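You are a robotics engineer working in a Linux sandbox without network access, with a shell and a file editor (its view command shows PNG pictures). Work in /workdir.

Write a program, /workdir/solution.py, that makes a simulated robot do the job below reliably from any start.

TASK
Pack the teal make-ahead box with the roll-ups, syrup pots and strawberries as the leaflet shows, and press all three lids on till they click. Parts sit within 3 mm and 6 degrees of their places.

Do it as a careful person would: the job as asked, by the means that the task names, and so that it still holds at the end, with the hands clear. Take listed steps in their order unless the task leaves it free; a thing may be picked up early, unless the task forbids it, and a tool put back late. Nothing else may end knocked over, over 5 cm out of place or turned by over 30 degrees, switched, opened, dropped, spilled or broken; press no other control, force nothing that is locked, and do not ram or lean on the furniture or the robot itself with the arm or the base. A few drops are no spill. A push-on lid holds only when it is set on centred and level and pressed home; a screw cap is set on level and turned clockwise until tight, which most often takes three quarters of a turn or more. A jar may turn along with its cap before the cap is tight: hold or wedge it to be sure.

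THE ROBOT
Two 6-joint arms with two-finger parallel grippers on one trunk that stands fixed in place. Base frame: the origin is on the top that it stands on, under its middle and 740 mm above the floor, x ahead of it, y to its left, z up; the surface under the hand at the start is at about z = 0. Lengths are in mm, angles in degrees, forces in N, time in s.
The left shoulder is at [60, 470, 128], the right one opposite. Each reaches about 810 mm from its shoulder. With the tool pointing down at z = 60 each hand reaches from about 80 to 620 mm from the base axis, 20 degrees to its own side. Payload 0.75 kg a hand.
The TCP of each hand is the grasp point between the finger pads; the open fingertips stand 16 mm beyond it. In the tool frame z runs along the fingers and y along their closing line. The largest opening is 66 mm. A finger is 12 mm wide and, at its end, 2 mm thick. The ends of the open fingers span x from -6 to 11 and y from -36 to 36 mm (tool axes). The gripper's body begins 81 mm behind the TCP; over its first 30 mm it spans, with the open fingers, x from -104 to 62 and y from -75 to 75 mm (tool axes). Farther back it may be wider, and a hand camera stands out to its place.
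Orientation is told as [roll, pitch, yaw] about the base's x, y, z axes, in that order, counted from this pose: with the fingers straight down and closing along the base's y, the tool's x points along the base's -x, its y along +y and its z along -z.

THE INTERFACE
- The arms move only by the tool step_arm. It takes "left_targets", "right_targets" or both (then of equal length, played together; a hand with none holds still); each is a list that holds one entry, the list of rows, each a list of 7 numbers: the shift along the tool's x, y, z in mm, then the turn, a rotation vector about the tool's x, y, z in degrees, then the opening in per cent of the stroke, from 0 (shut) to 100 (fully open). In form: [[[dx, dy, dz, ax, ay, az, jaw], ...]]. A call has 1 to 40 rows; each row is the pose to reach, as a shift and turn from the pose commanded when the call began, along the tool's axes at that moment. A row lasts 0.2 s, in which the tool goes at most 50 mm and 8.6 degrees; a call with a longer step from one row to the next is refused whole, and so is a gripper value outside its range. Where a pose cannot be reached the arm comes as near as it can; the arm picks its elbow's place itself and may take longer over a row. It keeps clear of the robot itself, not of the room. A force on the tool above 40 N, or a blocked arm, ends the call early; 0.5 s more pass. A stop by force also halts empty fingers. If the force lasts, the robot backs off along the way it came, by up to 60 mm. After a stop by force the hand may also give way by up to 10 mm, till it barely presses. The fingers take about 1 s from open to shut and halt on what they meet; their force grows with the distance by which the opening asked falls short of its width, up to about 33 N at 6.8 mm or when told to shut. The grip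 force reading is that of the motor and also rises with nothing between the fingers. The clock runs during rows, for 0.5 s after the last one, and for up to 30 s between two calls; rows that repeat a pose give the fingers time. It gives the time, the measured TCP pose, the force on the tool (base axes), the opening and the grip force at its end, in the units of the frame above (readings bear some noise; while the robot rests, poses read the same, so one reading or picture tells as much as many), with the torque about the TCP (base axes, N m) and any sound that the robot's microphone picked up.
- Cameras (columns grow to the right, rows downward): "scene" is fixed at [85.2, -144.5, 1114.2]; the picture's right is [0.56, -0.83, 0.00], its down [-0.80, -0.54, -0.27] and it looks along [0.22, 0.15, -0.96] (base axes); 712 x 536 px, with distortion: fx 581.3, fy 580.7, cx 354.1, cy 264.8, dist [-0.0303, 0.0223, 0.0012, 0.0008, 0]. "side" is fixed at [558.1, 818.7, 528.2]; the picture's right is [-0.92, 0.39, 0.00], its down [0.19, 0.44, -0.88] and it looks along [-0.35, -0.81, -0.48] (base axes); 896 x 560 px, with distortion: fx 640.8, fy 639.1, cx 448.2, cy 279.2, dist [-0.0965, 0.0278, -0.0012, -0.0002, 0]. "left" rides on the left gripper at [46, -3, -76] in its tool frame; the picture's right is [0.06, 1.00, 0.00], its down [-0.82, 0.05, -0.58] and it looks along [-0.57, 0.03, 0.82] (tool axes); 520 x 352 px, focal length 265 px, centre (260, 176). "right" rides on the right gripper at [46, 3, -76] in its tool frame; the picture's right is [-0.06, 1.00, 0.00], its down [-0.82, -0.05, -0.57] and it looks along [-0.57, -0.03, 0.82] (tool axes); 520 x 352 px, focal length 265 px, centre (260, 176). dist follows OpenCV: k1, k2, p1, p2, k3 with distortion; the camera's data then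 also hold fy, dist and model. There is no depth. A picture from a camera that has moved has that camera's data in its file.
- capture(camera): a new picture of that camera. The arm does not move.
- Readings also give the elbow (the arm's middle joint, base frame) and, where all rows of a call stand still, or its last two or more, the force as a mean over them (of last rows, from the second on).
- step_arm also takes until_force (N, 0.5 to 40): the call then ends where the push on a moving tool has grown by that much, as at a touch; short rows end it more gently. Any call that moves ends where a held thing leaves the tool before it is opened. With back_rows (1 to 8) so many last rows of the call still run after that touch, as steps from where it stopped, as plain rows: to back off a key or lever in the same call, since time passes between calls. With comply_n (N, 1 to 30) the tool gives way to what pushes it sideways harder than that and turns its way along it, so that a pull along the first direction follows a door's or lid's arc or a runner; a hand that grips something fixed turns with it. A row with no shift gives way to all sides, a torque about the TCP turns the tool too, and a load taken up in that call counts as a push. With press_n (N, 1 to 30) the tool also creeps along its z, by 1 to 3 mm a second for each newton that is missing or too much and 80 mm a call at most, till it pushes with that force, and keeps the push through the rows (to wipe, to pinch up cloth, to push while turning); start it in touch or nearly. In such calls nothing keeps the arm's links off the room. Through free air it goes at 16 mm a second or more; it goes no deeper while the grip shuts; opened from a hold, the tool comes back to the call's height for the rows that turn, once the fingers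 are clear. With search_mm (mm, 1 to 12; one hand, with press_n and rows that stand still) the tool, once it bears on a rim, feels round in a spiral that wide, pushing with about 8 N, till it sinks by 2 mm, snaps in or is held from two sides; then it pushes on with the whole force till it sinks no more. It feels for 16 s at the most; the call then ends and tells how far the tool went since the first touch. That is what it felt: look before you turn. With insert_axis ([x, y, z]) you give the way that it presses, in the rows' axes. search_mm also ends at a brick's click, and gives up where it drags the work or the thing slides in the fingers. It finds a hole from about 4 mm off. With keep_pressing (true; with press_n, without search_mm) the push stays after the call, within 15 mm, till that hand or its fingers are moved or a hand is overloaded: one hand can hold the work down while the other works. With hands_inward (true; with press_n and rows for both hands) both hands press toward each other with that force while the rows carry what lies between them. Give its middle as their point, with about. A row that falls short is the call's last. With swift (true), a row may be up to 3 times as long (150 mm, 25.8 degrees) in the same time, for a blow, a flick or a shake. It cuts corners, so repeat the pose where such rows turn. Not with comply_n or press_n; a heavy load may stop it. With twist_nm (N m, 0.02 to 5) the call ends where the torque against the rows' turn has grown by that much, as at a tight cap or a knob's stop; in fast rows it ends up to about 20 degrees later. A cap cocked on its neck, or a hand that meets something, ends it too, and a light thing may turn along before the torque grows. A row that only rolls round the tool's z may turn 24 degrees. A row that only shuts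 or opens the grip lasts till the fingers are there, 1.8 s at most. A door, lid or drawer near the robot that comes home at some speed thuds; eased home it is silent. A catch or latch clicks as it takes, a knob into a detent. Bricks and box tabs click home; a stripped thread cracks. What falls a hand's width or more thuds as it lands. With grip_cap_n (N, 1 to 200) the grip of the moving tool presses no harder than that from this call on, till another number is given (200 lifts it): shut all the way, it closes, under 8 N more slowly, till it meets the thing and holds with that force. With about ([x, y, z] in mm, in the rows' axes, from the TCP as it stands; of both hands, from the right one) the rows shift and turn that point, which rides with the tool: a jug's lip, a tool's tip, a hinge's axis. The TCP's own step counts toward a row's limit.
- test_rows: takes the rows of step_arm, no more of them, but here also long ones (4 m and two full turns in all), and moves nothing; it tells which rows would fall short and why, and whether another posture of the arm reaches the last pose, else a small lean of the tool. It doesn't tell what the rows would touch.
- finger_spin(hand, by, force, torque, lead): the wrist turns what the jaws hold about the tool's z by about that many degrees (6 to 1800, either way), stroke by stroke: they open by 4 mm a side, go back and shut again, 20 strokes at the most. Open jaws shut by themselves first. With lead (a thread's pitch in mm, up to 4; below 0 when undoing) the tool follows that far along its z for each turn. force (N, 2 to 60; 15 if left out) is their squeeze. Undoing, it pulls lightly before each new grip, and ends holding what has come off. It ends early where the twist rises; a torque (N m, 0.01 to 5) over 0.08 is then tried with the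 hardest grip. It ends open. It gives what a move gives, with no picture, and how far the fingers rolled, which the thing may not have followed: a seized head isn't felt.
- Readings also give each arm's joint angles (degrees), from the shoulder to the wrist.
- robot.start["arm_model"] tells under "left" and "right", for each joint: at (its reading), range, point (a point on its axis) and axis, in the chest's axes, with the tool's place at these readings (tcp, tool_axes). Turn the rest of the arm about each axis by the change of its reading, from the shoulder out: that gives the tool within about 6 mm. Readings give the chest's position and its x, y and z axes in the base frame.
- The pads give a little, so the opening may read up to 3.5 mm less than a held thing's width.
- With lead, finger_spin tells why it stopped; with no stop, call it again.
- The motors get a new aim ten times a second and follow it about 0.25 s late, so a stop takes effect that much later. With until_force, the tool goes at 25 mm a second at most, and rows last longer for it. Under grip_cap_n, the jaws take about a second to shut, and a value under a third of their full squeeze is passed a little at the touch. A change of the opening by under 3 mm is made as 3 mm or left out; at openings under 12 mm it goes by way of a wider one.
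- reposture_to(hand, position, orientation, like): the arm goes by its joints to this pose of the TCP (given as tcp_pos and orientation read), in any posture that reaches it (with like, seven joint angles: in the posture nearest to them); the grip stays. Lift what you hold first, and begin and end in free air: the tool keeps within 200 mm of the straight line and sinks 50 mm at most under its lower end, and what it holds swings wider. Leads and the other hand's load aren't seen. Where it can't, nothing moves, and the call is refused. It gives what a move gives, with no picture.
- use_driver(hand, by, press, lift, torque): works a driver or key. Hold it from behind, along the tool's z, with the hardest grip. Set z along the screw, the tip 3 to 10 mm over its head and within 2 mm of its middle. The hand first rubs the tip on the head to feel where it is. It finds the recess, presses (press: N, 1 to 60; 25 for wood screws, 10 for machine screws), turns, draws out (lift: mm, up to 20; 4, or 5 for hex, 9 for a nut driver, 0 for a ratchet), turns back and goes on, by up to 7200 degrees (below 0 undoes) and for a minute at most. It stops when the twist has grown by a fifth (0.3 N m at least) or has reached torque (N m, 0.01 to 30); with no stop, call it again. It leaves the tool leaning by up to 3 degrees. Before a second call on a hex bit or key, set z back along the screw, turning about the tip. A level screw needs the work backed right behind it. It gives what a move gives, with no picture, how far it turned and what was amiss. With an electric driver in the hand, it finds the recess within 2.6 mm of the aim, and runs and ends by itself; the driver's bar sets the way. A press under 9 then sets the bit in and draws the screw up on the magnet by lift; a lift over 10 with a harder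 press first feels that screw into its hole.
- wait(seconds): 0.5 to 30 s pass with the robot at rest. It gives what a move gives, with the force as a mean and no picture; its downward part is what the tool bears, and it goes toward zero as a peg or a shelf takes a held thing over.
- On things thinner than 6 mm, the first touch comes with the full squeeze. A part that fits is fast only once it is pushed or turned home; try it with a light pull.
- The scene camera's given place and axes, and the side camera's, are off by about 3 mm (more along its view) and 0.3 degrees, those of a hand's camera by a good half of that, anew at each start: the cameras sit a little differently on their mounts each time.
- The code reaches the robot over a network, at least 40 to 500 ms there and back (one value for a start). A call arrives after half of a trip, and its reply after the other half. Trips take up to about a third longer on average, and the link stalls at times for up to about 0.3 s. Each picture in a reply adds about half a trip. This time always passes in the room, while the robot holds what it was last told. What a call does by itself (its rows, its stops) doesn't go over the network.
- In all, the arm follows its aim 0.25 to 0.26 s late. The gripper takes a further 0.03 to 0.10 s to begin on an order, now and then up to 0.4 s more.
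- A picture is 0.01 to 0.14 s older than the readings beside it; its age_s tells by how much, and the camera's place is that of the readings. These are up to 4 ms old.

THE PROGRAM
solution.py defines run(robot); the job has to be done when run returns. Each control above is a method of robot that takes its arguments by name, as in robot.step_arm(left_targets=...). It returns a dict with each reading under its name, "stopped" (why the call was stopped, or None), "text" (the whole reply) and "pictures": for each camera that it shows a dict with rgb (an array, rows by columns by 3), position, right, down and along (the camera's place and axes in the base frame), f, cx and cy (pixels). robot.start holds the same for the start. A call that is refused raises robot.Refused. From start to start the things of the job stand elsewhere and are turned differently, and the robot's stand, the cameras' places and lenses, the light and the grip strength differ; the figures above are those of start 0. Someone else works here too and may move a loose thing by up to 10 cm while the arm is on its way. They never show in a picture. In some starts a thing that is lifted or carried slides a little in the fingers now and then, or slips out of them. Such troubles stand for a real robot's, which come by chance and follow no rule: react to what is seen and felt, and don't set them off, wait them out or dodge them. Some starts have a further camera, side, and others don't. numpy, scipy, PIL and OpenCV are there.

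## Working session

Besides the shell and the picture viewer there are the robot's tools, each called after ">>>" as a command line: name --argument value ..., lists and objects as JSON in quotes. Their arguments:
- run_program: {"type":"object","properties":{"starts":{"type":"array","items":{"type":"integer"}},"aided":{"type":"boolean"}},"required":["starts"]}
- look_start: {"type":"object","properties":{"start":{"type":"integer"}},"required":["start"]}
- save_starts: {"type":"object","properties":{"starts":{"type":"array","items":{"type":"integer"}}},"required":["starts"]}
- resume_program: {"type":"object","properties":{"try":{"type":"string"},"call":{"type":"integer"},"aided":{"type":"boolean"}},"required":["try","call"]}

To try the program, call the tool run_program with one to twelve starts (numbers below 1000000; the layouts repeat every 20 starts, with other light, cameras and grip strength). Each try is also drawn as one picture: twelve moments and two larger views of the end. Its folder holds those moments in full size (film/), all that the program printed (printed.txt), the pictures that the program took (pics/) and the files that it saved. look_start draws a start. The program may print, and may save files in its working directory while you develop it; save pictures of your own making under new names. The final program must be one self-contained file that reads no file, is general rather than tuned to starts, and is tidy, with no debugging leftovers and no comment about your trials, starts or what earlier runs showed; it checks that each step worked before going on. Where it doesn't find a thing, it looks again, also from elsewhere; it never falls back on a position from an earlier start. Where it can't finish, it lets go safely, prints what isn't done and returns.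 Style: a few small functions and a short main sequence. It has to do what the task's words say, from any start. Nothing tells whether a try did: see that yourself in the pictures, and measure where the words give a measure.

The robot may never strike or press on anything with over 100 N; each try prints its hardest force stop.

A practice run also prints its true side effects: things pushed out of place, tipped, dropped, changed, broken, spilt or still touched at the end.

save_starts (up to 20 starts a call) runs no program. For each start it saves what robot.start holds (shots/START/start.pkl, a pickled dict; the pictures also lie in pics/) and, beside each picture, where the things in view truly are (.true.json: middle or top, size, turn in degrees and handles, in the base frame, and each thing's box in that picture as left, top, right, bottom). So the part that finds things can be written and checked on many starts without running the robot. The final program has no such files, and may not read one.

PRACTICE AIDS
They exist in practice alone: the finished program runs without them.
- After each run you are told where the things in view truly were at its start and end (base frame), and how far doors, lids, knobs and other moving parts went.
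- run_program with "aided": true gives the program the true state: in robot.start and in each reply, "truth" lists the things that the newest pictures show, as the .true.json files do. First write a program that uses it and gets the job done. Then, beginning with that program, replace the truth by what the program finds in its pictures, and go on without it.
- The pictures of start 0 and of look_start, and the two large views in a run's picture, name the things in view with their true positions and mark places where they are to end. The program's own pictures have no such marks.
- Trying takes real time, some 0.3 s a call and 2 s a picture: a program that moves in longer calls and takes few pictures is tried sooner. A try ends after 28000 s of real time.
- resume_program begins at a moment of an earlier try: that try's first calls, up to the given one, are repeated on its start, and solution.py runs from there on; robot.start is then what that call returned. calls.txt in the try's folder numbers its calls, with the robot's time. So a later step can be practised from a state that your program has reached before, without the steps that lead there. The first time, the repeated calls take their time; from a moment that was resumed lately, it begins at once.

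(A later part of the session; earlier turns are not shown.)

```bash
cd /workdir; cat dev/src/e_arm.py dev/src/f_room.py
```

```text
# ---------------------------------------------------------------- the arms

SHOULDERS = {"left": (60, 470, 128), "right": (60, -470, 128)}
JOINTS = [((0, 0, 0), 2), ((0, 0, 0), 1), ((59.55, 0, 300), 1),
          ((0, 0, 200), 2), ((0, 0, 100), 1), ((0, 0, 104.8), 2)]
MASSES = [(0.8, (0, 0, 0)), (0.8, (20, 0, 210)), (0.32, (0, 0, 105)),
          (0.41, (0, 0, 50)), (0.12, (0, 0, 45)), (0.8, (10, 0, 0))]
SAG = np.array([0, 0.14, 0.13, 0.4, 0.4, 0])    # degrees for each N m
WRIST = 199.8             # from the wrist's middle to the TCP
REACH = 604               # from the shoulder to the wrist's middle
STROKE = 66
ARM_DOUBT = variances(1.5, 1.5, 1.5, 3, 2, 2.5, 0.05, 0.08, 0.2, 2, 1.5, 1.8)


class Setback(Exception):
    """A step went wrong and may be tried again."""


class Stuck(Exception):
    """The job cannot go on."""


def joint_frames(side, angles):
    """The frames of the six joints, and last that of the tool."""
    frames = [pose(SHOULDERS[side])]
    for angle, (offset, axis) in zip(angles, JOINTS):
        frames.append(frames[-1] @ pose(offset, np.eye(3)[axis] * angle))
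    return frames[1:] + [frames[-1] @ pose((0, 0, 95))]


def wrist_of(side, tool):
    return tool[:3, 3] - WRIST * tool[:3, 2] - SHOULDERS[side]


def joint_angles(side, tool):
    wrist = wrist_of(side, tool)
    upper, fore, crank = np.hypot(59.55, 300), 300, np.arctan2(59.55, 300)
    bend = np.arccos(np.clip((wrist @ wrist - upper ** 2 - fore ** 2) / (2 * upper * fore), -1, 1))
    waist = np.arctan2(wrist[1], wrist[0])
    shoulder = (np.arctan2(norm(wrist[:2]), wrist[2]) - crank
                - np.arctan2(fore * np.sin(bend), upper + fore * np.cos(bend)))
    forearm = Rotation.from_euler("ZY", [waist, shoulder + bend + crank]).as_matrix()
    hand = Rotation.from_matrix(forearm.T @ tool[:3, :3]).as_euler("ZYZ")
    return np.degrees([waist, shoulder, bend + crank, *hand])


def gravity_torques(frames):
    centres = np.array([carried(frame, centre) for frame, (_, centre) in zip(frames, MASSES)])
    weights = np.outer([mass for mass, _ in MASSES], (0, 0, -9.81e-3))
    return np.array([frames[j][:3, axis] @ np.cross(centres[j:] - frames[j][:3, 3], weights[j:]).sum(0)
                     for j, (_, axis) in enumerate(JOINTS)])


class Arm(Link):
    """An arm whose link is its tool's true pose.

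    Its errors are six joint offsets, three joints' sag under gravity and its base's shift.
    It commands each joint ahead of its goal by what friction will hold back.
    """

    def __init__(self, robot, side, belief):
        self.robot, self.side = robot, side
        self.errors = np.r_[np.zeros(6), -0.06, -0.08, -0.2, np.zeros(3)]
        super().__init__(belief, None, ARM_DOUBT)
        self.read(robot.start)
        self.mount = inv(self.read_pose) @ View(robot.start["pictures"][side]).told_pose
        self.aim, self.jaw, self.clicked = self.read_pose, STROKE, False
        self.way = np.zeros(6)                      # how each joint turned last, from -1 to 1
        self.friction = np.array([0.1, 0.25, 0.42, 0.16, 0.22, 0.18])
        self.lag_doubt = np.array([variances(1, s) for s in (0.04, 0.25, 0.15, 0.05, 0.06, 0.05)])

    def read(self, reply):
        turn = Rotation.from_euler("xyz", reply[self.side + "_orientation"], degrees=True)
        self.opening = reply[self.side + "_opening"]
        self.take_reading(pose(reply[self.side + "_tcp_pos"], turn.as_rotvec(degrees=True)) @ DOWN)

    def take_reading(self, tool):
        self.read_pose, self.angles = tool, joint_angles(self.side, tool)
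        self.torques = gravity_torques(joint_frames(self.side, self.angles))
        self.correct(0)

    def bias(self, torques):
        return self.errors[:6] + np.r_[0, self.errors[6:9], 0, 0] * torques

    def correct(self, step):
        self.errors = self.errors + step
        self.frames = joint_frames(self.side, self.angles + self.bias(self.torques))
        self.pose = pose(self.errors[9:]) @ self.frames[-1]

    def own_slopes(self):
        back = inv(self.frames[-1])
        turns = np.array([adjoint(back @ frame)[:, 3 + axis]
                          for frame, (_, axis) in zip(self.frames, JOINTS)]).T
        return np.c_[turns, (turns * self.torques)[:, 1:4], adjoint(back)[:, :3]]

    def readings_for(self, tool):
        """The joint readings at which the tool truly has this pose, and the torques there."""
        angles = joint_angles(self.side, pose(-self.errors[9:]) @ tool)
        torques = gravity_torques(joint_frames(self.side, angles))
        return angles - self.bias(torques), torques

    def strain(self, tool):
        """Grows as a pose comes nearer to the arm's limits, the trunk or a side wall; 1 is too near."""
        angles = self.readings_for(tool)[0]
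        frames, shoulder = joint_frames(self.side, angles), SHOULDERS[self.side]
        knuckles = carried(frames[-1], block((-28, 28), (-58, 58), [-50]))
        limits = [(norm(wrist_of(self.side, tool)) - 400) / 200,
                  (170 - norm((knuckles - shoulder)[:, :2], axis=1).min()) / 66,
                  (105 - norm(carried(tool, HAND_SKIN)[:, :2], axis=1).min()) / 50,
                  (abs(carried(frames[1], (0, 0, 300))[1]) - abs(shoulder[1])) / 110,
                  (abs(angles[0]) - 60) / 60, (angles[4] - 60) / 62, abs(angles[3]) / 150, abs(angles[5]) / 168]
        return norm(np.maximum(limits, 0), 12)

    def within_reach(self, tool):
        wrist = wrist_of(self.side, tool)
        return pose(wrist * min(0, REACH / norm(wrist) - 1)) @ tool

    def lead(self, torques):
        return self.way * (self.friction + [0, 0.07 * abs(torques[1]), 0, 0, 0, 0]) - SAG * torques

    def learn_lag(self, travel):
        """After a free move: corrects the friction and what the robot is taken to aim at."""
        aimed = joint_angles(self.side, self.aim)
        for j, miss in enumerate(aimed - self.angles - self.lead(self.torques)):
            doubt, slopes = self.lag_doubt[j], np.array([1, self.way[j]])
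            doubt[0, 0] += 0.12 ** 2 + (0.12 * min(travel / 200, 1)) ** 2 + 25 * (abs(miss) > 1.2)
            gain = doubt @ slopes / (slopes @ doubt @ slopes + 0.2 ** 2)
            doubt -= np.outer(gain, slopes @ doubt)
            aimed[j] -= gain[0] * miss
            self.friction[j] += gain[1] * miss
        self.aim = joint_frames(self.side, aimed)[-1]

    def route(self, goals, pace):
        """Tool poses through the goals, with the wrist swinging round the shoulder and rolling the way it can."""
        here, poses = self.pose, []
        for goal in goals:
            spin = wrap(heading(goal) - heading(here))
            a, b = joint_angles(self.side, here), joint_angles(self.side, goal)
            spin += 360 * np.round(((b[0] - b[5]) - (a[0] - a[5]) - spin) / 360)
            lean = twist(inv(level(yaw=spin) @ here) @ goal)[3:]
            shift = goal[:3, 3] - here[:3, 3]
            first, last = (complex(*wrist_of(self.side, T)[:2]) for T in (here, goal))
            n = int(max(norm(shift) / pace, (abs(spin) + norm(lean)) / 6)) + 1
            for part in np.arange(1, n + 1) / n:
                between = level(yaw=spin * part) @ here @ pose(turn=lean * part)
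                between[2, 3] = here[2, 3] + shift[2] * part
                wrist = first ** (1 - part) * last ** part
                between[:2, 3] += (wrist.real, wrist.imag) - wrist_of(self.side, between)[:2]
                poses.append(between)
            here = goal
        return poses

    def send(self, aims, **options):
        """Commands these poses one after the other, in as many calls as it takes."""
        steps, aims = [], [self.within_reach(aim) for aim in aims]
        for last, aim in zip([self.aim] + aims, aims):
            step = twist(inv(last) @ aim)
            n = int(max(norm(step[:3]) / 48, norm(step[3:]) / 8.3)) + 1
            steps += [nudged(last, step * k / n) for k in range(1, n + 1)]
        for k in range(0, len(steps), 40):
            rows = [[*twist(inv(self.aim) @ aim).tolist(), 100 * self.jaw / STROKE] for aim in steps[k:k + 40]]
            try:
                reply = self.robot.step_arm(**{self.side + "_targets": [rows]}, **options)
            except self.robot.Refused as reason:
                raise Setback(reason) from reason
            self.read(reply)
            self.clicked |= any(word in str(reply.get("heard")) for word in ("snap", "click"))
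            self.aim = self.read_pose if reply["stopped"] else steps[k:k + 40][-1]
            if reply["stopped"]:
                self.lag_doubt[:, 0, 0] += 1
                raise Setback(reply["stopped"])

    def move(self, *goals, pace=30, touch=False, **options):
        """Takes the tool through these true poses; with touch, it may be held up on the way."""
        start, last, aims = self.pose, self.angles, []
        for tool in self.route(goals, pace):
            angles, torques = self.readings_for(tool)
            self.way, last = np.clip(self.way + (angles - last) / 0.1, -1, 1), angles
            aims.append(joint_frames(self.side, angles + self.lead(torques))[-1])
        self.send(aims + aims[-1:], **options)
        travel = norm(twist(inv(start) @ self.pose) * (1, 1, 1, 2, 2, 2))
        self.loosen(variances(*[0.02] * 6, 0, 0, 0, 0.1, 0.1, 0.1) * travel / 100)
        if not touch:
            self.learn_lag(travel)

    def miss(self, goal):
        return self.pose[:3, 3] - goal[:3, 3]

    def steer(self, goal):
        """After a move in touch: makes up for a sideways miss in the moves to come."""
        self.aim = pose(0.7 * np.clip(self.miss(goal), -4, 4) * (1, 1, 0)) @ self.aim

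    def settle(self, goal):
        """Creeps through free air to within a millimetre of a pose."""
        for _ in range(3):
            if norm(self.miss(goal) * (1, 1, 0.5)) > 1:
                self.move(goal, pace=3)

    def travel(self, goal, height=100, **options):
        """Goes to a pose, crossing the table no lower than this height."""
        z = max(height, min(self.pose[2, 3], goal[2, 3]))
        self.move(*[raised(T, z - T[2, 3]) for T in (self.pose, goal) if T[2, 3] < z - 3], goal, **options)
        if norm(self.miss(goal)) > 6:
            self.move(goal, **options)
        if norm(self.miss(goal)) > 10:
            raise Setback(f"the {self.side} hand falls short")

    def draw_back(self, distance):
        """Backs out of a contact along the tool's axis, and finds out what the robot then aims at."""
        self.send([self.aim @ pose((0, 0, -distance * part / 6)) for part in (1, 2, 3, 4, 5, 6, 6)])
        self.way[1:3] = -1
        self.learn_lag(300)

    def set_jaw(self, jaw, **options):
        self.jaw = float(np.clip(jaw, 0, STROKE))
        self.send([self.aim] * 2, **options)

    def viewpoint(self, target, yaw, slant, distance):
        """The tool pose whose camera looks at a point along the heading yaw, slant off the plumb line."""
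        camera = level(*target, yaw) @ pose(turn=(0, -slant, 0)) @ pose((0, 0, distance))
        return camera @ pose(turn=(0, 23, 0)) @ DOWN @ pose(-self.mount[:3, 3])

    def overview(self, target, swerve=0, slant=30, distance=320):
        """An easy viewpoint on a point, about this far round from the line from the shoulder, and off side walls."""
        x, y, _ = np.subtract(target, SHOULDERS[self.side])
        yaws = np.degrees(np.arctan2(y, x)) + swerve + np.array([0, -30, 30, -70, 70, -110, 110])
        return min((self.viewpoint(target, yaw, slant, distance) for yaw in yaws),
                   key=lambda tool: (abs(carried(tool, HAND_SKIN)[:, 1]).max() > 575, max(self.strain(tool), 0.8)))

    def park(self):
        out = np.sign(SHOULDERS[self.side][1])
        self.travel(level(250, 490 * out, 250, -50 * out) @ DOWN)


# ---------------------------------------------------------------- looking

Shot = namedtuple("Shot", "camera view hands")
Sighting = namedtuple("Sighting", "score sure place doubt")


def best_of(sightings):
    return max(sightings, key=lambda sighting: sighting.score)


class Thing(Link):
    def __init__(self, belief, kind):
        super().__init__(belief, level(300, 0, -100), np.zeros((6, 6)), vague=kind.vague)
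        self.kind, self.known = kind, False
        self.slacks = []          # covariances of what may befall it unseen, the likeliest first
        self.rough = False        # only the scene camera has told its place
        self.origin = None        # where it was taken from
        self.hunches = []         # poses at which to try it when it is lost
        self.tried = []           # the tool poses in which a hand has come for it in vain

    def rest(self, place, doubt, parent=None):
        """Takes it to stand free at about this place in the room."""
        self.restart(inv(parent.place()) @ place if parent else place, doubt, parent)
        self.slacks = [self.kind.doubt(5, 0, 0)]
        if self.kind is not BOX and not parent:
            self.slacks.append(self.kind.doubt(5, 4, 5))

    def lose(self):
        self.rest(self.place(), np.zeros((6, 6)))
        self.known = False

    def span_z(self):
        """The heights of its lowest and its highest point."""
        heights = carried(self.place(), np.vstack(self.kind.body.corners))[:, 2]
        return heights.min(), heights.max()

    def covers(self, place):
        """Whether a place lies within its bounds, seen from above."""
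        return (abs((inv(self.place()) @ place)[:2, 3]) < self.kind.body.bounds[-1, :2]).all()

    def overlaps(self, place, other):
        """Whether at this place it would take up the same room as a thing that cannot bear it."""
        bearers = [TRAY] + [BOX, RACK] * (self.origin is not None) + [POT] * (self.kind is CAP)
        if self in other.ancestors() or other.kind in bearers and other.kind is not self.kind:
            return False
        T = inv(other.place()) @ place
        return other.kind.encloses(self.kind, T) or self.kind.encloses(other.kind, inv(T))

    def hold(self, arm, grip):
        """Takes it to be centred between the fingers, which have closed at about this grip."""
        kind, pinch = self.kind, adjoint(grip @ pose(PAD) @ level(z=-self.kind.past))
        off = twist(inv(arm.place()) @ self.place() @ grip) * (1, 0, 1, 0, 1, 0)
        along, up, slide = (0.3, 1.5, 0) if kind.soft else (0.7, 0.7, 4.5)
        doubt = variances(along, 0.2, up, 0.4, 1, 0.3 if kind.squeeze > 10 else 1)
        self.restart(nudged(np.eye(4), off) @ inv(grip), pinch @ doubt @ pinch.T, arm)
        self.tried = []
        self.slacks = [pinch @ variances(slide, 0.3, 5.5, *np.multiply(kind.swing, k)) @ pinch.T for k in (1, 3)]

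    def nestle(self):
        """Takes what lies on the rack to lie within its cradle, whatever its shaded side suggests."""
        miss = min(self.pose[1, 3] - np.array(CRADLES), key=abs)
        if isinstance(self.parent, Thing) and self.parent.kind is RACK and abs(miss) < 5:
            excess = miss - np.clip(miss, -0.7, 0.7)
            self.pose = level(y=-excess) @ self.pose
            self.loosen(variances(0, excess, 0, 0, 0, 0))

    def held(self):
        return isinstance(self.parent, Arm)

    def bears(self):
        return any(link.parent is self for link in self.belief.links)

    def shape(self):
        """Its shape, flattened if it is soft and between the fingers."""
        if not (self.kind.soft and self.held()):
            return self.kind.shape
        flat, turn = np.clip(self.parent.opening / self.kind.width, 0.7, 1), self.pose[:3, :3]
        return Shape([solid @ turn.T * (1, flat, flat ** -0.5) @ turn for solid in self.kind.solids])


class Room:
    """The robot, its cameras and the things round it."""

    def __init__(self, robot):
        self.robot, self.belief = robot, Belief()
        self.arms = {side: Arm(robot, side, self.belief) for side in SHOULDERS}
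        self.cameras = {side: Link(self.belief, arm.mount, variances(2, 2, 2.5, 0.25, 0.25, 0.25), arm)
                        for side, arm in self.arms.items()}
        self.cameras["scene"] = Link(self.belief, View(robot.start["pictures"]["scene"]).told_pose,
                                     variances(0, 0, 10, 0, 0, 0))
        self.things = [Thing(self.belief, kind) for kind in KINDS for _ in range(kind.count)]
        self.box = next(thing for thing in self.things if thing.kind is BOX)
        self.shots = {}           # the newest of each camera

    def other(self, arm):
        return next(other for other in self.arms.values() if other is not arm)

    def load(self, arm):
        return next((thing for thing in self.things if thing.parent is arm), None)

    def free_arms(self):
        return [arm for arm in self.arms.values() if not self.load(arm)]

    def clicked(self):
        return any(arm.clicked for arm in self.arms.values())

    def known(self, but=None):
        return [thing for thing in self.things if thing.known and thing is not but]

    def capture(self, name):
        view = View(self.robot.capture(camera=name)["pictures"][name])
        if name in self.arms:
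            self.arms[name].take_reading(view.told_pose @ inv(self.arms[name].mount))
        hands = [(arm, Shape(both_fingers(FINGER, arm.opening) + HAND, 100)) for arm in self.arms.values()]
        self.shots[name] = Shot(self.cameras[name], view, hands)
        return self.shots[name]

    def calibrate_mount(self, side):
        """The open fingers show how a hand's camera sits on its mount."""
        arm = self.arms[side]
        arm.set_jaw(STROKE)
        reading, shot = arm.read_pose, self.capture(side)
        arm.mount = inv(reading) @ shot.view.told_pose
        arm.take_reading(reading)
        fingers = Link(self.belief, np.eye(4), np.zeros((6, 6)), arm)
        T, _, doubt = self.belief.between(shot.camera, fingers)
        fit = match(shot.view, Shape(both_fingers(FINGER_OUTLINE, arm.opening)), [black], T, doubt)
        if fit and fit.share > 0.6:
            self.belief.update(shot.camera, fingers, fit)

    def calibrate_arm(self, arm):
        """Measures the box with a hand's camera; tells whether that agrees with what was believed of the arm."""
        shot, doubt = self.capture(arm.side), self.belief.doubt.copy()
        narrow = self.fit(shot, self.box)
        arm.loosen(ARM_DOUBT)
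        self.box.loosen(BOX.doubt(4, 0, 0))
        wide = self.fit(shot, self.box)
        agrees = not (narrow and wide) or wide.score < narrow.score + 0.13 and narrow.surprise < 20
        if agrees:
            self.belief.doubt = doubt
        seen = self.measure(shot, self.box)
        if seen is False:
            self.box.lose()
        return agrees and seen

    def fit(self, shot, thing, slack=0):
        back = inv(shot.camera.place())
        covers = [(other.kind.body, back @ other.place(), 0.7) for other in self.known(but=thing)]
        covers += [(shape, back @ arm.place(), 1.0) for arm, shape in shot.hands]
        T, _, doubt = self.belief.between(shot.camera, thing)
        return match(shot.view, thing.shape(), thing.kind.tints, T, doubt + slack, covers)

    def measure(self, shot, thing, slacks=()):
        """True if a thing is seen, False if it is plainly missing, else None.

        It is taken to have moved within the first slack if that fits clearly better,
        and within a later one only if nothing else fits.
        """
        best, taken = self.fit(shot, thing), 0
        if best is None:
            return None
        seen = max(best.share, best.score) > 0.5 and best.surprise < 20
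        for slack in slacks:
            fit = self.fit(shot, thing, slack)
            gain = fit and min(50, best.length / 3.3) * (fit.score - best.score) - (fit.surprise - best.surprise) / 2
            if fit and fit.share > 0.62 and fit.score > 0.5 and gain > 6:
                best, taken, seen = fit, slack, True
            if seen:
                break
        if not seen:
            return False if best.share < 0.35 and best.score < 0.5 else None
        thing.loosen(taken + thing.rough * thing.kind.doubt(30, 0, 0))
        thing.rough = False
        self.belief.update(shot.camera, thing, best)
        thing.nestle()
        return True

    def align(self, shot, tray):
        """Corrects the place of a tray, whose rim is too unclear to correct the camera by."""
        fit = self.fit(shot, tray)
        if fit and fit.share > 0.8 and fit.length > 300 and fit.surprise < 7:
            tray.rest(upright(shot.camera.place() @ fit.pose, 0), TRAY.doubt(5, 0.4, 0.2))

    def look(self, name, *focus):
        """Measures what a camera sees and seeks the lost things in focus; tells what was seen."""
        shot, seen = self.capture(name), {}
        in_turn = sorted(self.known(), key=lambda t: (t is not self.box, t in focus[-1:], t not in focus))
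        for thing in in_turn if name in self.arms else ():
            if thing.kind is TRAY:
                self.align(shot, thing)
            else:
                seen[thing] = self.measure(shot, thing, thing.slacks if thing in focus else ())
        for thing in focus:
            if not thing.known:
                seen[thing] = self.seek(shot, thing)
        return seen

    def clearance(self, shape, T, but):
        """How near a shape at T comes to the things in the room."""
        gaps = [15]
        for thing in self.known(but):
            body, there = thing.kind.body, inv(thing.place()) @ T
            if but not in thing.ancestors():
                gaps += [body.gap(carried(there, shape.points)), shape.gap(carried(inv(there), body.points))]
        return min(gaps)

    def standing(self, kind, x, y, yaw):
        """The pose of a thing that stands here on the table, a tray or the box."""
        floor = TRAY_FLOOR * any(other.kind is TRAY and other.covers(level(x, y)) for other in self.known())
        if self.box.known and self.box.covers(level(x, y)):
            floor = 49 if kind is LID else 4
        return level(x, y, floor * (1.7 if kind is ROLL else 1) - kind.bottom, yaw)

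    def rivals(self, thing, place):
        return [other for other in self.known() if thing.overlaps(place, other)]

    def vacant(self, thing, place, score=1):
        """Whether a thing may be here; what was taken for the short divider may prove a part of the long one."""
        return all(thing.kind is LONG and other.kind is SHORT and other.origin is None and score > 0.62
                   for other in self.rivals(thing, place))

    def guesses(self, thing, eye, place):
        """The poses, with their covariances, in which a thing would look from the point eye as it does at this place.

        What has been carried may have fallen on top of what the box holds.
        """
        kind = thing.kind
        options = [(place, kind.doubt(5, 2.5 if kind is ROLL else 0.4, 0.2))]
        taken = any(other.kind is kind and other.covers(place) for other in self.known())
        if thing.origin is not None and self.box.known and self.box.bears() and not taken:
            ray = eye - carried(place, kind.shape.bounds.mean(0))
            heaps = [pose(ray * height / ray[2]) @ place for height in (16, 32, 48)]
            options += [(heap, kind.doubt(5, 5, 8)) for heap in heaps if self.box.covers(heap)]
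        return [(guess @ level(yaw=twin), doubt) for (guess, doubt), twin in product(options, kind.twins)
                if self.vacant(thing, guess @ level(yaw=twin))]

    def sight(self, shot, thing, guess, doubt):
        """How well a lost thing fits near a guess."""
        thing.rest(guess, doubt)
        fit = self.fit(shot, thing)
        if fit is None:
            return Sighting(0, False, guess, doubt)
        place = shot.camera.place() @ fit.pose
        place = place if doubt[3, 3] > 1 else upright(place, guess[2, 3])
        flaw = thing.kind.plate and 0.25 * dullness(shot.view, thing.kind.shape, fit.pose)
        share, score = fit.share - flaw, fit.score - flaw
        vacant = self.vacant(thing, place, score)
        return Sighting(score * vacant, vacant and max(share, score) > 0.55, place, doubt)

    def sightings(self, shot, thing):
        """The best fit of a lost thing at each hunch and at each likely place, the best of them first."""
        kind, camera, last = thing.kind, shot.camera.place(), thing.place()
        places = thing.hunches + [self.standing(kind, *place) for place in likely_places(shot.view, camera, kind)]
        groups = filter(None, (self.guesses(thing, camera[:3, 3], place) for place in places))
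        found = []
        for rank, group in enumerate(islice(groups, len(thing.hunches) + max(5, 18 // len(kind.twins)))):
            if thing is self.box and thing.origin is not None:
                group = [guess for guess in group if abs(wrap(heading(guess[0]) - heading(last))) <= 90]
            best = best_of(self.sight(shot, thing, *guess) for guess in group)
            slid = [best.place @ level(x) for x in (-39, -26, -13, 13, 26, 39) if kind.plate and best.score > 0.2]
            best = best_of([best, *(self.sight(shot, thing, place, best.doubt) for place in slid)])
            found.append(best._replace(score=best.score - 0.05 * min(rank, 3)))
        thing.rest(last, np.zeros((6, 6)))
        return sorted(found, key=lambda sighting: -sighting.score)

    def seek(self, shot, thing):
        """Takes a lost thing to be where it fits best, if it fits well enough."""
        best = next((sighting for sighting in self.sightings(shot, thing) if sighting.sure), None)
        if best is None:
            return False
        for other in self.rivals(thing, best.place):
            other.lose()
        thing.rest(best.place, best.doubt, self.box if self.box.known and self.box.covers(best.place) else None)
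        thing.known, thing.rough, thing.hunches = True, thing is not self.box, []
        if shot.camera.parent:
            self.measure(shot, thing)
        return True
```

```bash
cd /workdir; cat dev/src/g_job.py
```

```text
# ---------------------------------------------------------------- finding

STATIONS = [(x, y, 10) for x, n in ((120, 2), (260, 3), (400, 3)) for y in 150 * np.arange(-n, n + 1)]
VIEWS = [(40, 42, 290), (0, 55, 350), (-36, 55, 350), (-40, 42, 290)]     # swerve, slant and distance


def visit(room, arm, target, *view):
    """Points a hand's camera at a target as well as it can, the other hand being out of the way."""
    other, tool = room.other(arm), arm.overview(target, *view)
    if apart(other.pose, tool) < 280:
        other.park()
    arm.jaw = STROKE
    if arm.strain(tool) < 1.3:
        with suppress(Setback):
            arm.travel(tool)


def spot(room, thing, target, swerves=(0,)):
    """Looks for a thing round a point, with the free hand that gets there best and as much broadside on as it can."""
    arm = min(room.free_arms(), key=lambda arm: arm.strain(arm.overview(target)))
    slants = [abs(wrap(heading(arm.overview(target, swerve)) - heading(thing.place()), 180)) for swerve in swerves]
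    visit(room, arm, target, swerves[np.argmax(slants)])
    return room.look(arm.side, thing)[thing]


def whereabouts(room, thing):
    """Points at which to seek a lost thing: its last place, those that the scene camera hints at, the whole table."""
    last = (*thing.place()[:2, 3], 10)
    if thing.place()[2, 3] > -50:
        yield last
    for arm in room.arms.values():
        arm.park()
    hints = [sighting.place for sighting in room.sightings(room.capture("scene"), thing)[:3]]
    thing.hunches = thing.hunches[:1] + hints
    yield from (hint[:3, 3] for hint in hints)
    yield from sorted(STATIONS, key=lambda station: norm(np.subtract(station, last)))


def confirm(room, thing):
    """Seeks a thing that has just been sighted afresh from another side, till two looks agree or it is gone."""
    for swerves in ((40, -40), (15, -15), (40, -40)):
        first = thing.place()
        thing.hunches = [first]
        thing.lose()
        if not spot(room, thing, first[:3, 3], swerves) or apart(first, thing.place()) < 40:
            return


def find(room, thing):
    """Seeks a thing if it is lost."""
    for arm in room.arms.values():
        load = room.load(arm)
        if load and not thing.known and not room.look(room.other(arm).side, thing)[thing] and load.kind is LID:
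            put_back(room, arm)
    targets = whereabouts(room, thing)
    while not thing.known:
        target = next(targets, None)
        if target is None:
            raise Stuck(f"the {thing.kind.name} is nowhere to be seen")
        if spot(room, thing, target):
            confirm(room, thing)


def calibrate(room, arm):
    """Looks at the box from several sides, till each of them agrees with the others."""
    agreed = 0
    for view in VIEWS * 3:
        find(room, room.box)
        visit(room, arm, carried(room.box.place(), (0, 0, 30)), *view)
        agreed = agreed + 1 if room.calibrate_arm(arm) else 1
        if agreed == len(VIEWS):
            return


def survey(room):
    """Finds the things from above, calibrates the arms, and has each find borne out from near by."""
    for arm in room.arms.values():
        arm.park()
        room.calibrate_mount(arm.side)
    room.look("scene", *room.things)
    for arm in room.arms.values():
        calibrate(room, arm)
        visit(room, arm, room.box.place()[:3, 3] + np.multiply(SHOULDERS[arm.side], (0, 0.65, 0)))
        room.look(arm.side)
        arm.park()
    for thing in room.things:
        if thing.kind is not TRAY:
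            if thing.rough and not spot(room, thing, thing.place()[:3, 3]):
                thing.lose()
            find(room, thing)


# ---------------------------------------------------------------- planning

CLEAR = 80                # at this height the fingertips pass over everything
CARRY = 100               # how high the underside of a carried thing is


@dataclass(eq=False)
class Seat:
    """Where a part belongs, on the part in the seat base or else on the table."""

    kind: Kind
    base: object
    pose: np.ndarray
    meet: float           # from this far above it, the part may touch something
    drop: float = -1      # this far above it, the part is let go
    shy: float = 0        # how much higher than elsewhere the fingers take it here
    hop: float = 2.5      # how far above it the part is let go after such a shift
    play: float = 3       # how far it may lie off sideways
    stress: tuple = (1, 1)  # how much a miss along x and along y counts
    snaps: bool = False
    thing: Thing = None
    lead: tuple = (0, 0)  # how far it is aimed off, against the misses so far
    tries: int = 0
    done: bool = False

    def leeway(self):
        """Half of the way from a loose base to its own place."""
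        loose = self.base and self.base.drop > 0
        return (self.base.place() - self.base.thing.place())[:2, 3] / 2 if loose else np.zeros(2)

    def place(self):
        """Its pose in the room; where its base lies off its own place, it meets that halfway."""
        if not self.base:
            return self.pose
        return level(*self.leeway()) @ upright(self.base.thing.place(), 0) @ self.pose

    def bases(self):
        return [*self.base.bases(), self.base.thing] if self.base else []

    def jostle(self):
        """Allows for what it stands on having been nudged."""
        for base in self.bases():
            base.loosen(base.kind.doubt(0.8, 0, 0))

    def tool(self, turn, height=0):
        """The pose of the tool that holds the part here."""
        return self.place() @ level(*self.lead, height, turn) @ inv(self.thing.pose)

    def offset(self):
        """How far the part is off: sideways, upward at its highest end, and in angle."""
        kind, T = self.kind, inv(self.place()) @ self.thing.place()
        cosine = max(min(level(yaw=turn)[:3, k] @ T[:3, k] for k in kind.axes) for turn in kind.turns)
        ends = kind.shape.bounds[-1, :2] * (1, 2 in kind.axes)
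        angle = np.degrees(np.arccos(min(cosine, 1)))
        aside = abs(T[:2, 3]) + abs(self.leeway() @ self.place()[:2, :2])
        return np.array([norm(aside * self.stress), T[2, 3] + abs(T[2, :2]) @ ends, angle])

    def aim_off(self):
        """Makes up for a small miss the next time."""
        miss = (inv(self.place()) @ self.thing.place())[:2, 3] * np.minimum(self.stress, 1) ** 2
        if norm(miss) < 4:
            self.lead = np.clip(self.lead - 0.6 * miss, -2, 2)

    def filled(self, margin=0):
        return (self.offset() < np.add((self.play, 3.5, 4.5), np.multiply((0.2, 0, 0.3), self.tries)) + margin).all()

    def nearly_filled(self):
        return self.drop > 0 and (self.offset() < (15, 4, 35)).all()

    def upset(self):
        """Whether the empty box has been moved well away, or a part that lies loose in its seat has been nudged."""
        if not self.base:
            return self.done and not self.thing.bears() and not self.filled(15)
        return self.done and self.drop > 0 and not (self.thing.known and self.filled(0.5))


def free_spot(room):
    """The place for the box, clear of other things, where both hands reach it best."""
    slab = Shape([BOX.shape.bounds], 8)
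    spots = [level(x, y, 0, -90) for x, y in product(range(175, 330, 5), range(-65, 130, 5))]
    spots.sort(key=lambda spot: apart(spot, level(195, 5)))
    return next((spot for spot in spots if room.clearance(slab, spot, room.box) > 12), upright(room.box.place(), 0))


def elbow_room(room, thing, tool, jaw):
    """How near the hand comes to the neighbours of a thing."""
    return room.clearance(hand_shape(round(jaw)), tool, thing)


def jaw_for(room, thing, tool):
    """The widest opening round a thing that its neighbours allow."""
    jaws = np.minimum(thing.kind.girth(inv(thing.place()) @ tool) + np.array([16, 12, 9, 6, 4]), STROKE)
    gaps = np.array([elbow_room(room, thing, tool, jaw) for jaw in jaws])
    return jaws[np.argmax(gaps >= min(2, gaps.max() - 0.3))]


def awkwardness(room, arm, thing, tool, girth):
    strain = max(arm.strain(tool), arm.strain(raised(tool, CARRY)))
    if strain > 1.3:
        return 10 * strain
    gaps = np.array([elbow_room(room, thing, tool, girth + more) for more in (-2, 7)])
    return strain ** 4 + (np.maximum(5 - gaps, 0) ** 2).sum() / 60


def swerve_cost(arm, A, B):
    """A small cost for how far the wrist rolls between two tool poses."""
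    return abs(joint_angles(arm.side, A)[5] - joint_angles(arm.side, B)[5]) / 1500


def options(room, thing, goal, fishing):
    """The cost of each arm and grip for taking a part from where it is to a goal."""
    for arm, grip in product(room.free_arms(), thing.kind.grips(fishing)):
        grips, girth = [level(yaw=turn) @ grip for turn in thing.kind.turns], thing.kind.girth(grip)
        ends = [(awkwardness(room, arm, thing, goal @ grip, girth), goal @ grip) for grip in grips]
        ends = sorted(ends, key=lambda end: end[0])[:4]
        for grip in grips:
            tool = upright(thing.place()) @ grip
            cost = min(cost + swerve_cost(arm, tool, end) for cost, end in ends)
            cost += awkwardness(room, arm, thing, tool, girth)
            cost += apart(tool, arm.pose) / 2000 + swerve_cost(arm, arm.pose, tool) / 2
            cost += 0.3 * sum(norm(twist(inv(tool) @ failed) * (3, 3, 3, 1, 1, 1)) < 20 for failed in thing.tried)
            off_centre = thing.kind.soft and abs(carried(grip, PAD)[0]) > 5
            yield cost + 0.2 * norm(grip[:2, 2]) + 0.15 * off_centre, arm, grip


def plan(room, seat):
    """The best arm and grip, and whether they take the part to its seat or only out of a corner of the box."""
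    thing = seat.thing
    plans = [(*option, True) for option in options(room, thing, seat.place(), False)]
    if thing.parent and thing.origin is not None and seat.offset()[0] > 4:
        plans += [(cost + 2, *way, False) for cost, *way in options(room, thing, thing.origin, True)]
    return min(plans, key=lambda option: option[0])[1:]


# ---------------------------------------------------------------- handling

def backed(tool, height):
    """The tool drawn back along its axis till its tips are at least this high."""
    return tool @ pose((0, 0, max(0, height - carried(tool, PAD)[2]) / tool[2, 2]))


def above(thing, grip, height):
    """The pose of the open hand that looks at a thing on its way to a grip."""
    return backed(upright(thing.place()) @ grip, height) @ pose((thing.kind.peek, 0, 0))


def watch(room, arm, seat, busy=None):
    """Posts a hand where it sees a seat from the side; parks it if it holds something or would be in the way."""
    post = arm.viewpoint((*seat.place()[:2, 3], 50), -110 * np.sign(SHOULDERS[arm.side][1]), 55, 350)
    if room.load(arm) or busy is not None and apart(post, busy) < 150:
        arm.park()
    elif norm(arm.miss(post)) > 25:
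        arm.jaw = STROKE
        arm.travel(post)


def inspect(room, arm, seat, verdict=None):
    """Measures a part at its seat with the hand over it and with the other one.

    Tells whether the part is seen, plainly missing (False) or neither, counting in an earlier verdict.
    """
    part, bases = seat.thing, seat.bases()
    near = room.look(arm.side, *bases, part)
    far = room.look(room.other(arm).side, *bases, *[part] * (part.held() or not near.get(part)))
    verdict = either(verdict, near.get(part), far.get(part))
    if part.held():
        feel(arm, part)
        verdict = either(verdict, room.measure(room.shots[arm.side], part))
        if verdict is False or part.pose[2, 2] > -0.82:
            give_up_hold(room, arm)
    hidden = part.kind is LID and room.box.covers(part.place())
    insist(room.box, hidden or either(near.get(room.box), far.get(room.box)) is not False)
    return verdict


def either(*verdicts):
    return max((verdict for verdict in verdicts if verdict is not None), default=None)


def insist(thing, there):
    if not there:
        thing.lose()
        raise Setback(f"the {thing.kind.name} is not where it was")


def feel(arm, thing):
    if not thing.kind.fills(arm.opening):
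        raise Setback(f"the {thing.kind.name} is not between the fingers")


def approach(room, arm, seat, grip):
    """Brings the open hand over a part and measures it, from high and from low."""
    thing = seat.thing
    thing.tried.append(upright(thing.place()) @ grip)
    hover = backed(thing.tried[-1], thing.span_z()[1] + 85)
    watch(room, room.other(arm), seat, hover)
    arm.jaw = STROKE
    arm.travel(min(hover @ pose((35, 0, 0)), hover, key=lambda tool: max(arm.strain(tool), 0.9)))
    verdict = room.look(arm.side, *thing.ancestors(), thing)[thing]
    insist(thing, verdict or thing.parent)
    arm.move(above(thing, grip, max(CLEAR, thing.span_z()[1] + 18)))
    if thing.parent:
        insist(thing, inspect(room, arm, seat, verdict) is not False)
    else:
        insist(thing, room.look(arm.side, thing)[thing])


def grasp(room, arm, thing, grip):
    """Closes the hand on the thing below it."""
    kind, tool = thing.kind, upright(thing.place()) @ grip
    arm.set_jaw(jaw_for(room, thing, tool))
    arm.move(above(thing, grip, thing.span_z()[1] + 5), pace=8, until_force=15)
    insist(thing, room.look(arm.side, thing)[thing] is not False)
    tool = upright(thing.place()) @ grip
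    arm.move(tool, pace=5, touch=True, until_force=15)
    if norm(arm.miss(tool)) > 4.5:
        raise Setback(f"the fingers do not get round the {kind.name}")
    arm.set_jaw(0, grip_cap_n=kind.squeeze)
    feel(arm, thing)
    if thing.origin is None or not thing.parent:
        thing.origin = upright(thing.place())
    thing.hold(arm, grip)


def pick_up(room, arm, thing, grip):
    grasp(room, arm, thing, grip)
    arm.move(raised(arm.pose, 25), pace=6, touch=True)
    feel(arm, thing)
    room.look(arm.side, thing)


def wiggle(arm, goal, radius):
    """Circles the tips round a goal, by the wrist alone."""
    angles = np.arange(1, 13) * np.pi / 5
    sizes = np.degrees(radius / 240) * np.r_[0.5, np.ones(9), 0.5, 0]
    turns = sizes[:, None] * np.c_[np.sin(angles), np.cos(angles), 2 * np.sin(1.5 * angles)]
    arm.move(*[goal @ pose((0, 0, -WRIST)) @ pose(turn=turn) @ pose((0, 0, WRIST)) for turn in turns], touch=True)


def carry(room, arm, seat):
    """Brings the part in a hand just over its seat; gives the turn in which it will go in."""
    thing = seat.thing
    turn = min(seat.kind.turns, key=lambda turn: awkwardness(room, arm, thing, seat.tool(turn), seat.kind.width)
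               + swerve_cost(arm, arm.pose, seat.tool(turn)))
    top = CARRY - seat.pose[2, 3] - seat.kind.bottom
    arm.move(raised(arm.pose, max(0, CARRY - thing.span_z()[0])), pace=10, touch=True)
    aside = [220 * np.sign(SHOULDERS[arm.side][1])] * (seat.kind is LID)    # the lid will hide the box
    for y in [*aside, 0]:
        arm.move(level(y=y) @ seat.tool(turn, top), pace=15)
        watch(room, room.other(arm), seat)
        inspect(room, arm, seat)
    thing.hunches = [seat.place() @ level(yaw=turn)]
    for height in (seat.meet + 14, seat.meet + 4):
        arm.move(seat.tool(turn, min(height, top)), pace=6)
    inspect(room, arm, seat)
    return turn


def lower(room, arm, seat, turn, height):
    """Takes the part in a hand down to a height over its seat, wiggling it if it catches."""
    for radius in (0, 1, 1.8, 2.6, 3.4):
        goal = seat.tool(turn, height)
        if apart(goal, arm.within_reach(goal)) > 5:
            give_up_hold(room, arm)
        if radius:
            wiggle(arm, goal, radius)
        else:
            arm.move(goal, pace=3, touch=True)
        arm.steer(goal)
        if height > seat.meet:
            return
        if radius or height > seat.meet - 6.5 or height == seat.drop > 0:
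            seat.jostle()
            inspect(room, arm, seat)
        if not seat.base or seat.offset()[1] < max(height, 1.5) + 1.5 + 1.5 * seat.tries:
            return
    raise Setback(f"the {seat.kind.name} does not go in")


def insert(room, arm, seat):
    """Takes the part in a hand to its seat and lowers it in, in steps too short to push hard."""
    seat.tries = min(seat.tries + 1, 4)
    turn = carry(room, arm, seat)
    for height in [seat.meet + 2, *np.arange(seat.meet - 5.5, seat.drop + 1, -7), seat.drop]:
        lower(room, arm, seat, turn, height)
        if seat.drop < 0 and height < seat.meet and seat.offset()[0] > seat.play + 0.5 + 0.5 * seat.tries:
            raise Setback(f"the {seat.kind.name} goes in beside its slot")
    if seat.drop > 0:
        arm.settle(seat.tool(turn, seat.drop))
    leave(room, arm, seat)


def let_go(room, arm, thing, z, base=None):
    """Opens the fingers round a thing, which settles at about the height z, and draws them back."""
    arm.set_jaw(jaw_for(room, thing, arm.pose))
    doubt = BOX.doubt(3, 0.3, 0.15) if thing is room.box else thing.kind.doubt(1.2, 0.8, 0.8)
    thing.rest(upright(thing.place(), z), doubt, base)
    arm.move(backed(arm.pose, max(CLEAR, thing.span_z()[1] + 18)), pace=8, touch=True)


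def leave(room, arm, seat):
    let_go(room, arm, seat.thing, seat.pose[2, 3], seat.base and seat.base.thing)
    seat.jostle()


def shift(room, arm, seat, grip):
    """Moves a part that lies loose in its seat to its place."""
    if seat.tries > 1:
        seat.aim_off()
    seat.tries = min(seat.tries + 1, 4)
    grasp(room, arm, seat.thing, raised(grip, seat.shy))
    turn = min(seat.kind.turns, key=lambda turn: abs(wrap(heading(seat.tool(turn)) - heading(arm.pose))))
    arm.move(raised(arm.pose, 3.5), seat.tool(turn, 3.5), pace=2, touch=True)
    seat.jostle()
    inspect(room, arm, seat)
    arm.settle(seat.tool(turn, seat.hop))
    leave(room, arm, seat)


def put_back(room, arm):
    """Sets what a hand holds down where it lay outside the box."""
    thing = room.load(arm)
    height = arm.pose[2, 3] + CARRY - thing.span_z()[0]
    arm.travel(thing.origin @ inv(thing.pose), height, pace=10, touch=True)
    let_go(room, arm, thing, thing.origin[2, 3])


def give_up_hold(room, arm):
    """Puts back a part that has tipped in the fingers, so that it can be taken afresh."""
    name = room.load(arm).kind.name
    put_back(room, arm)
    raise Setback(f"the {name} has tipped in the fingers")


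def press(room, arm, seat):
    """Presses on the middle of a lid with the shut fingers, harder and harder till it clicks."""
    lid = seat.thing
    tools = [level(*carried(lid.place(), (0, 0, lid.kind.top)), yaw) @ DOWN @ pose(-np.array(PAD)) for yaw in ROUND]
    tool = min(tools, key=lambda tool: max(arm.strain(tool), 0.7) + swerve_cost(arm, arm.pose, tool)
               - elbow_room(room, lid, tool, 8) / 50)
    arm.jaw = 8
    arm.move(backed(tool, lid.span_z()[1] + 40))
    arm.move(raised(tool, 4), pace=6)
    arm.move(raised(tool, -3), pace=3, touch=True)
    for force in (20, 26, 30):
        if not arm.clicked:
            arm.send([arm.aim] * 25, press_n=force)
    arm.draw_back(80)
    seat.jostle()
    return arm.clicked


def recover(room):
    """After a setback: notes what has left the fingers, and draws low hands back."""
    for arm in [*room.arms.values()] * 2:
        thing = room.load(arm)
        with suppress(Setback):
            if thing and thing.kind.fills(arm.opening):
                arm.set_jaw(0)
            if thing and not thing.kind.fills(arm.opening):
                thing.lose()
            if carried(arm.pose, PAD)[2] < CLEAR + 15:
                if arm.jaw == 0 and not room.load(arm):
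                    arm.set_jaw(arm.opening + 9)
                arm.draw_back(70)


def attempt(room, seat):
    """Takes the next step toward filling a seat."""
    thing = seat.thing
    find(room, thing)
    if thing.held():
        return insert(room, thing.parent, seat)
    arm, grip, direct = plan(room, seat)
    approach(room, arm, seat, grip)
    if seat.filled():
        seat.done = not seat.snaps or room.clicked() or press(room, arm, seat)
        if seat.done:
            return
        arm, grip, direct = plan(room, seat)
        approach(room, arm, seat, grip)
    if direct and seat.nearly_filled():
        return shift(room, arm, seat, grip)
    pick_up(room, arm, thing, grip)
    return insert(room, arm, seat) if direct else put_back(room, arm)


def fill(room, seat, taken):
    """Gets a part that isn't taken into a seat, trying again after setbacks."""
    spare = [thing for thing in room.things if thing.kind is seat.kind and thing not in taken]
    seat.thing = seat.thing or min(spare, key=lambda thing: (not thing.known, apart(thing.place(), seat.place())))
    seat.done = False
    for arm in room.arms.values():
        arm.clicked = False
    for _ in range(14):
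        try:
            find(room, room.box)
            if seat.base and seat.base.upset():
                fill(room, seat.base, taken)
            attempt(room, seat)
        except Setback as trouble:
            print("Setback:", trouble)
            recover(room)
        if seat.done:
            seat.thing.tried, seat.lead = [], (0, 0)
            return
    raise Stuck(f"the {seat.kind.name} could not be put in place")


# ---------------------------------------------------------------- the job

def leaflet():
    """The seats in the leaflet's order."""
    box = Seat(BOX, None, level(), 10, play=15)
    rack = Seat(RACK, box, level(-54.4, 0.3, 4.3), 51.7, drop=2.5, shy=2.5, play=1, stress=(0.7, 1.1))
    firm_side = pose(turn=(-4, 0, 0))    # set down leaning this way, a strawberry does not roll over
    pots = [Seat(POT, box, level(83, y, 4.4), 6.6) for y in (47, -47)]
    return [box, Seat(LONG, box, level(8, 0, 4, 90), 38.5, play=2),
            Seat(SHORT, box, level(61.1, 0, 4), 38.5, play=2), rack,
            *[Seat(ROLL, rack, level(0, y, 20.5), 9, drop=3, shy=3, play=2, stress=(1, 0.5)) for y in CRADLES],
            *pots, *[Seat(CAP, pot, level(z=30.8), 6.2, snaps=True) for pot in pots],
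            *[Seat(BERRY, box, level(36.1, y, 4, 90) @ firm_side, 9, drop=3.6, shy=6, hop=1.5, play=2)
              for y in (47, -47)],
            Seat(LID, box, level(z=49), 7, play=6, snaps=True)]


def review(room, seats):
    """Measures the parts that lie loose in the box once more, with each hand from above."""
    loose, verdicts = [seat.thing for seat in seats if seat.drop > 0], []
    for arm in room.arms.values():
        visit(room, arm, carried(room.box.place(), (0, 0, 30)), 0, 20, 240)
        verdicts.append(room.look(arm.side, room.box, *loose))
    for thing in loose:
        if either(*[seen[thing] for seen in verdicts]) is False:
            thing.lose()


def finish(room):
    """Sets down whatever is still held, and parks the hands."""
    for arm in room.arms.values():
        try:
            if room.load(arm):
                put_back(room, arm)
            arm.park()
        except Setback as trouble:
            print("Setback:", trouble)


def run(robot):
    room, seats = Room(robot), leaflet()
    try:
        survey(room)
        seats[0].pose = free_spot(room)
        for seat in seats:
            if seat.kind is LID:
                review(room, seats)
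            for due in [*filter(Seat.upset, seats), seat]:
                fill(room, due, [other.thing for other in seats])
    except (Setback, Stuck) as trouble:
        print("Stopped:", trouble)
    finish(room)
    undone = [seat.kind.name for seat in seats if not seat.done]
    print("Not done: " + ", ".join(undone) if undone else "The box is packed and its three lids have clicked.")
```

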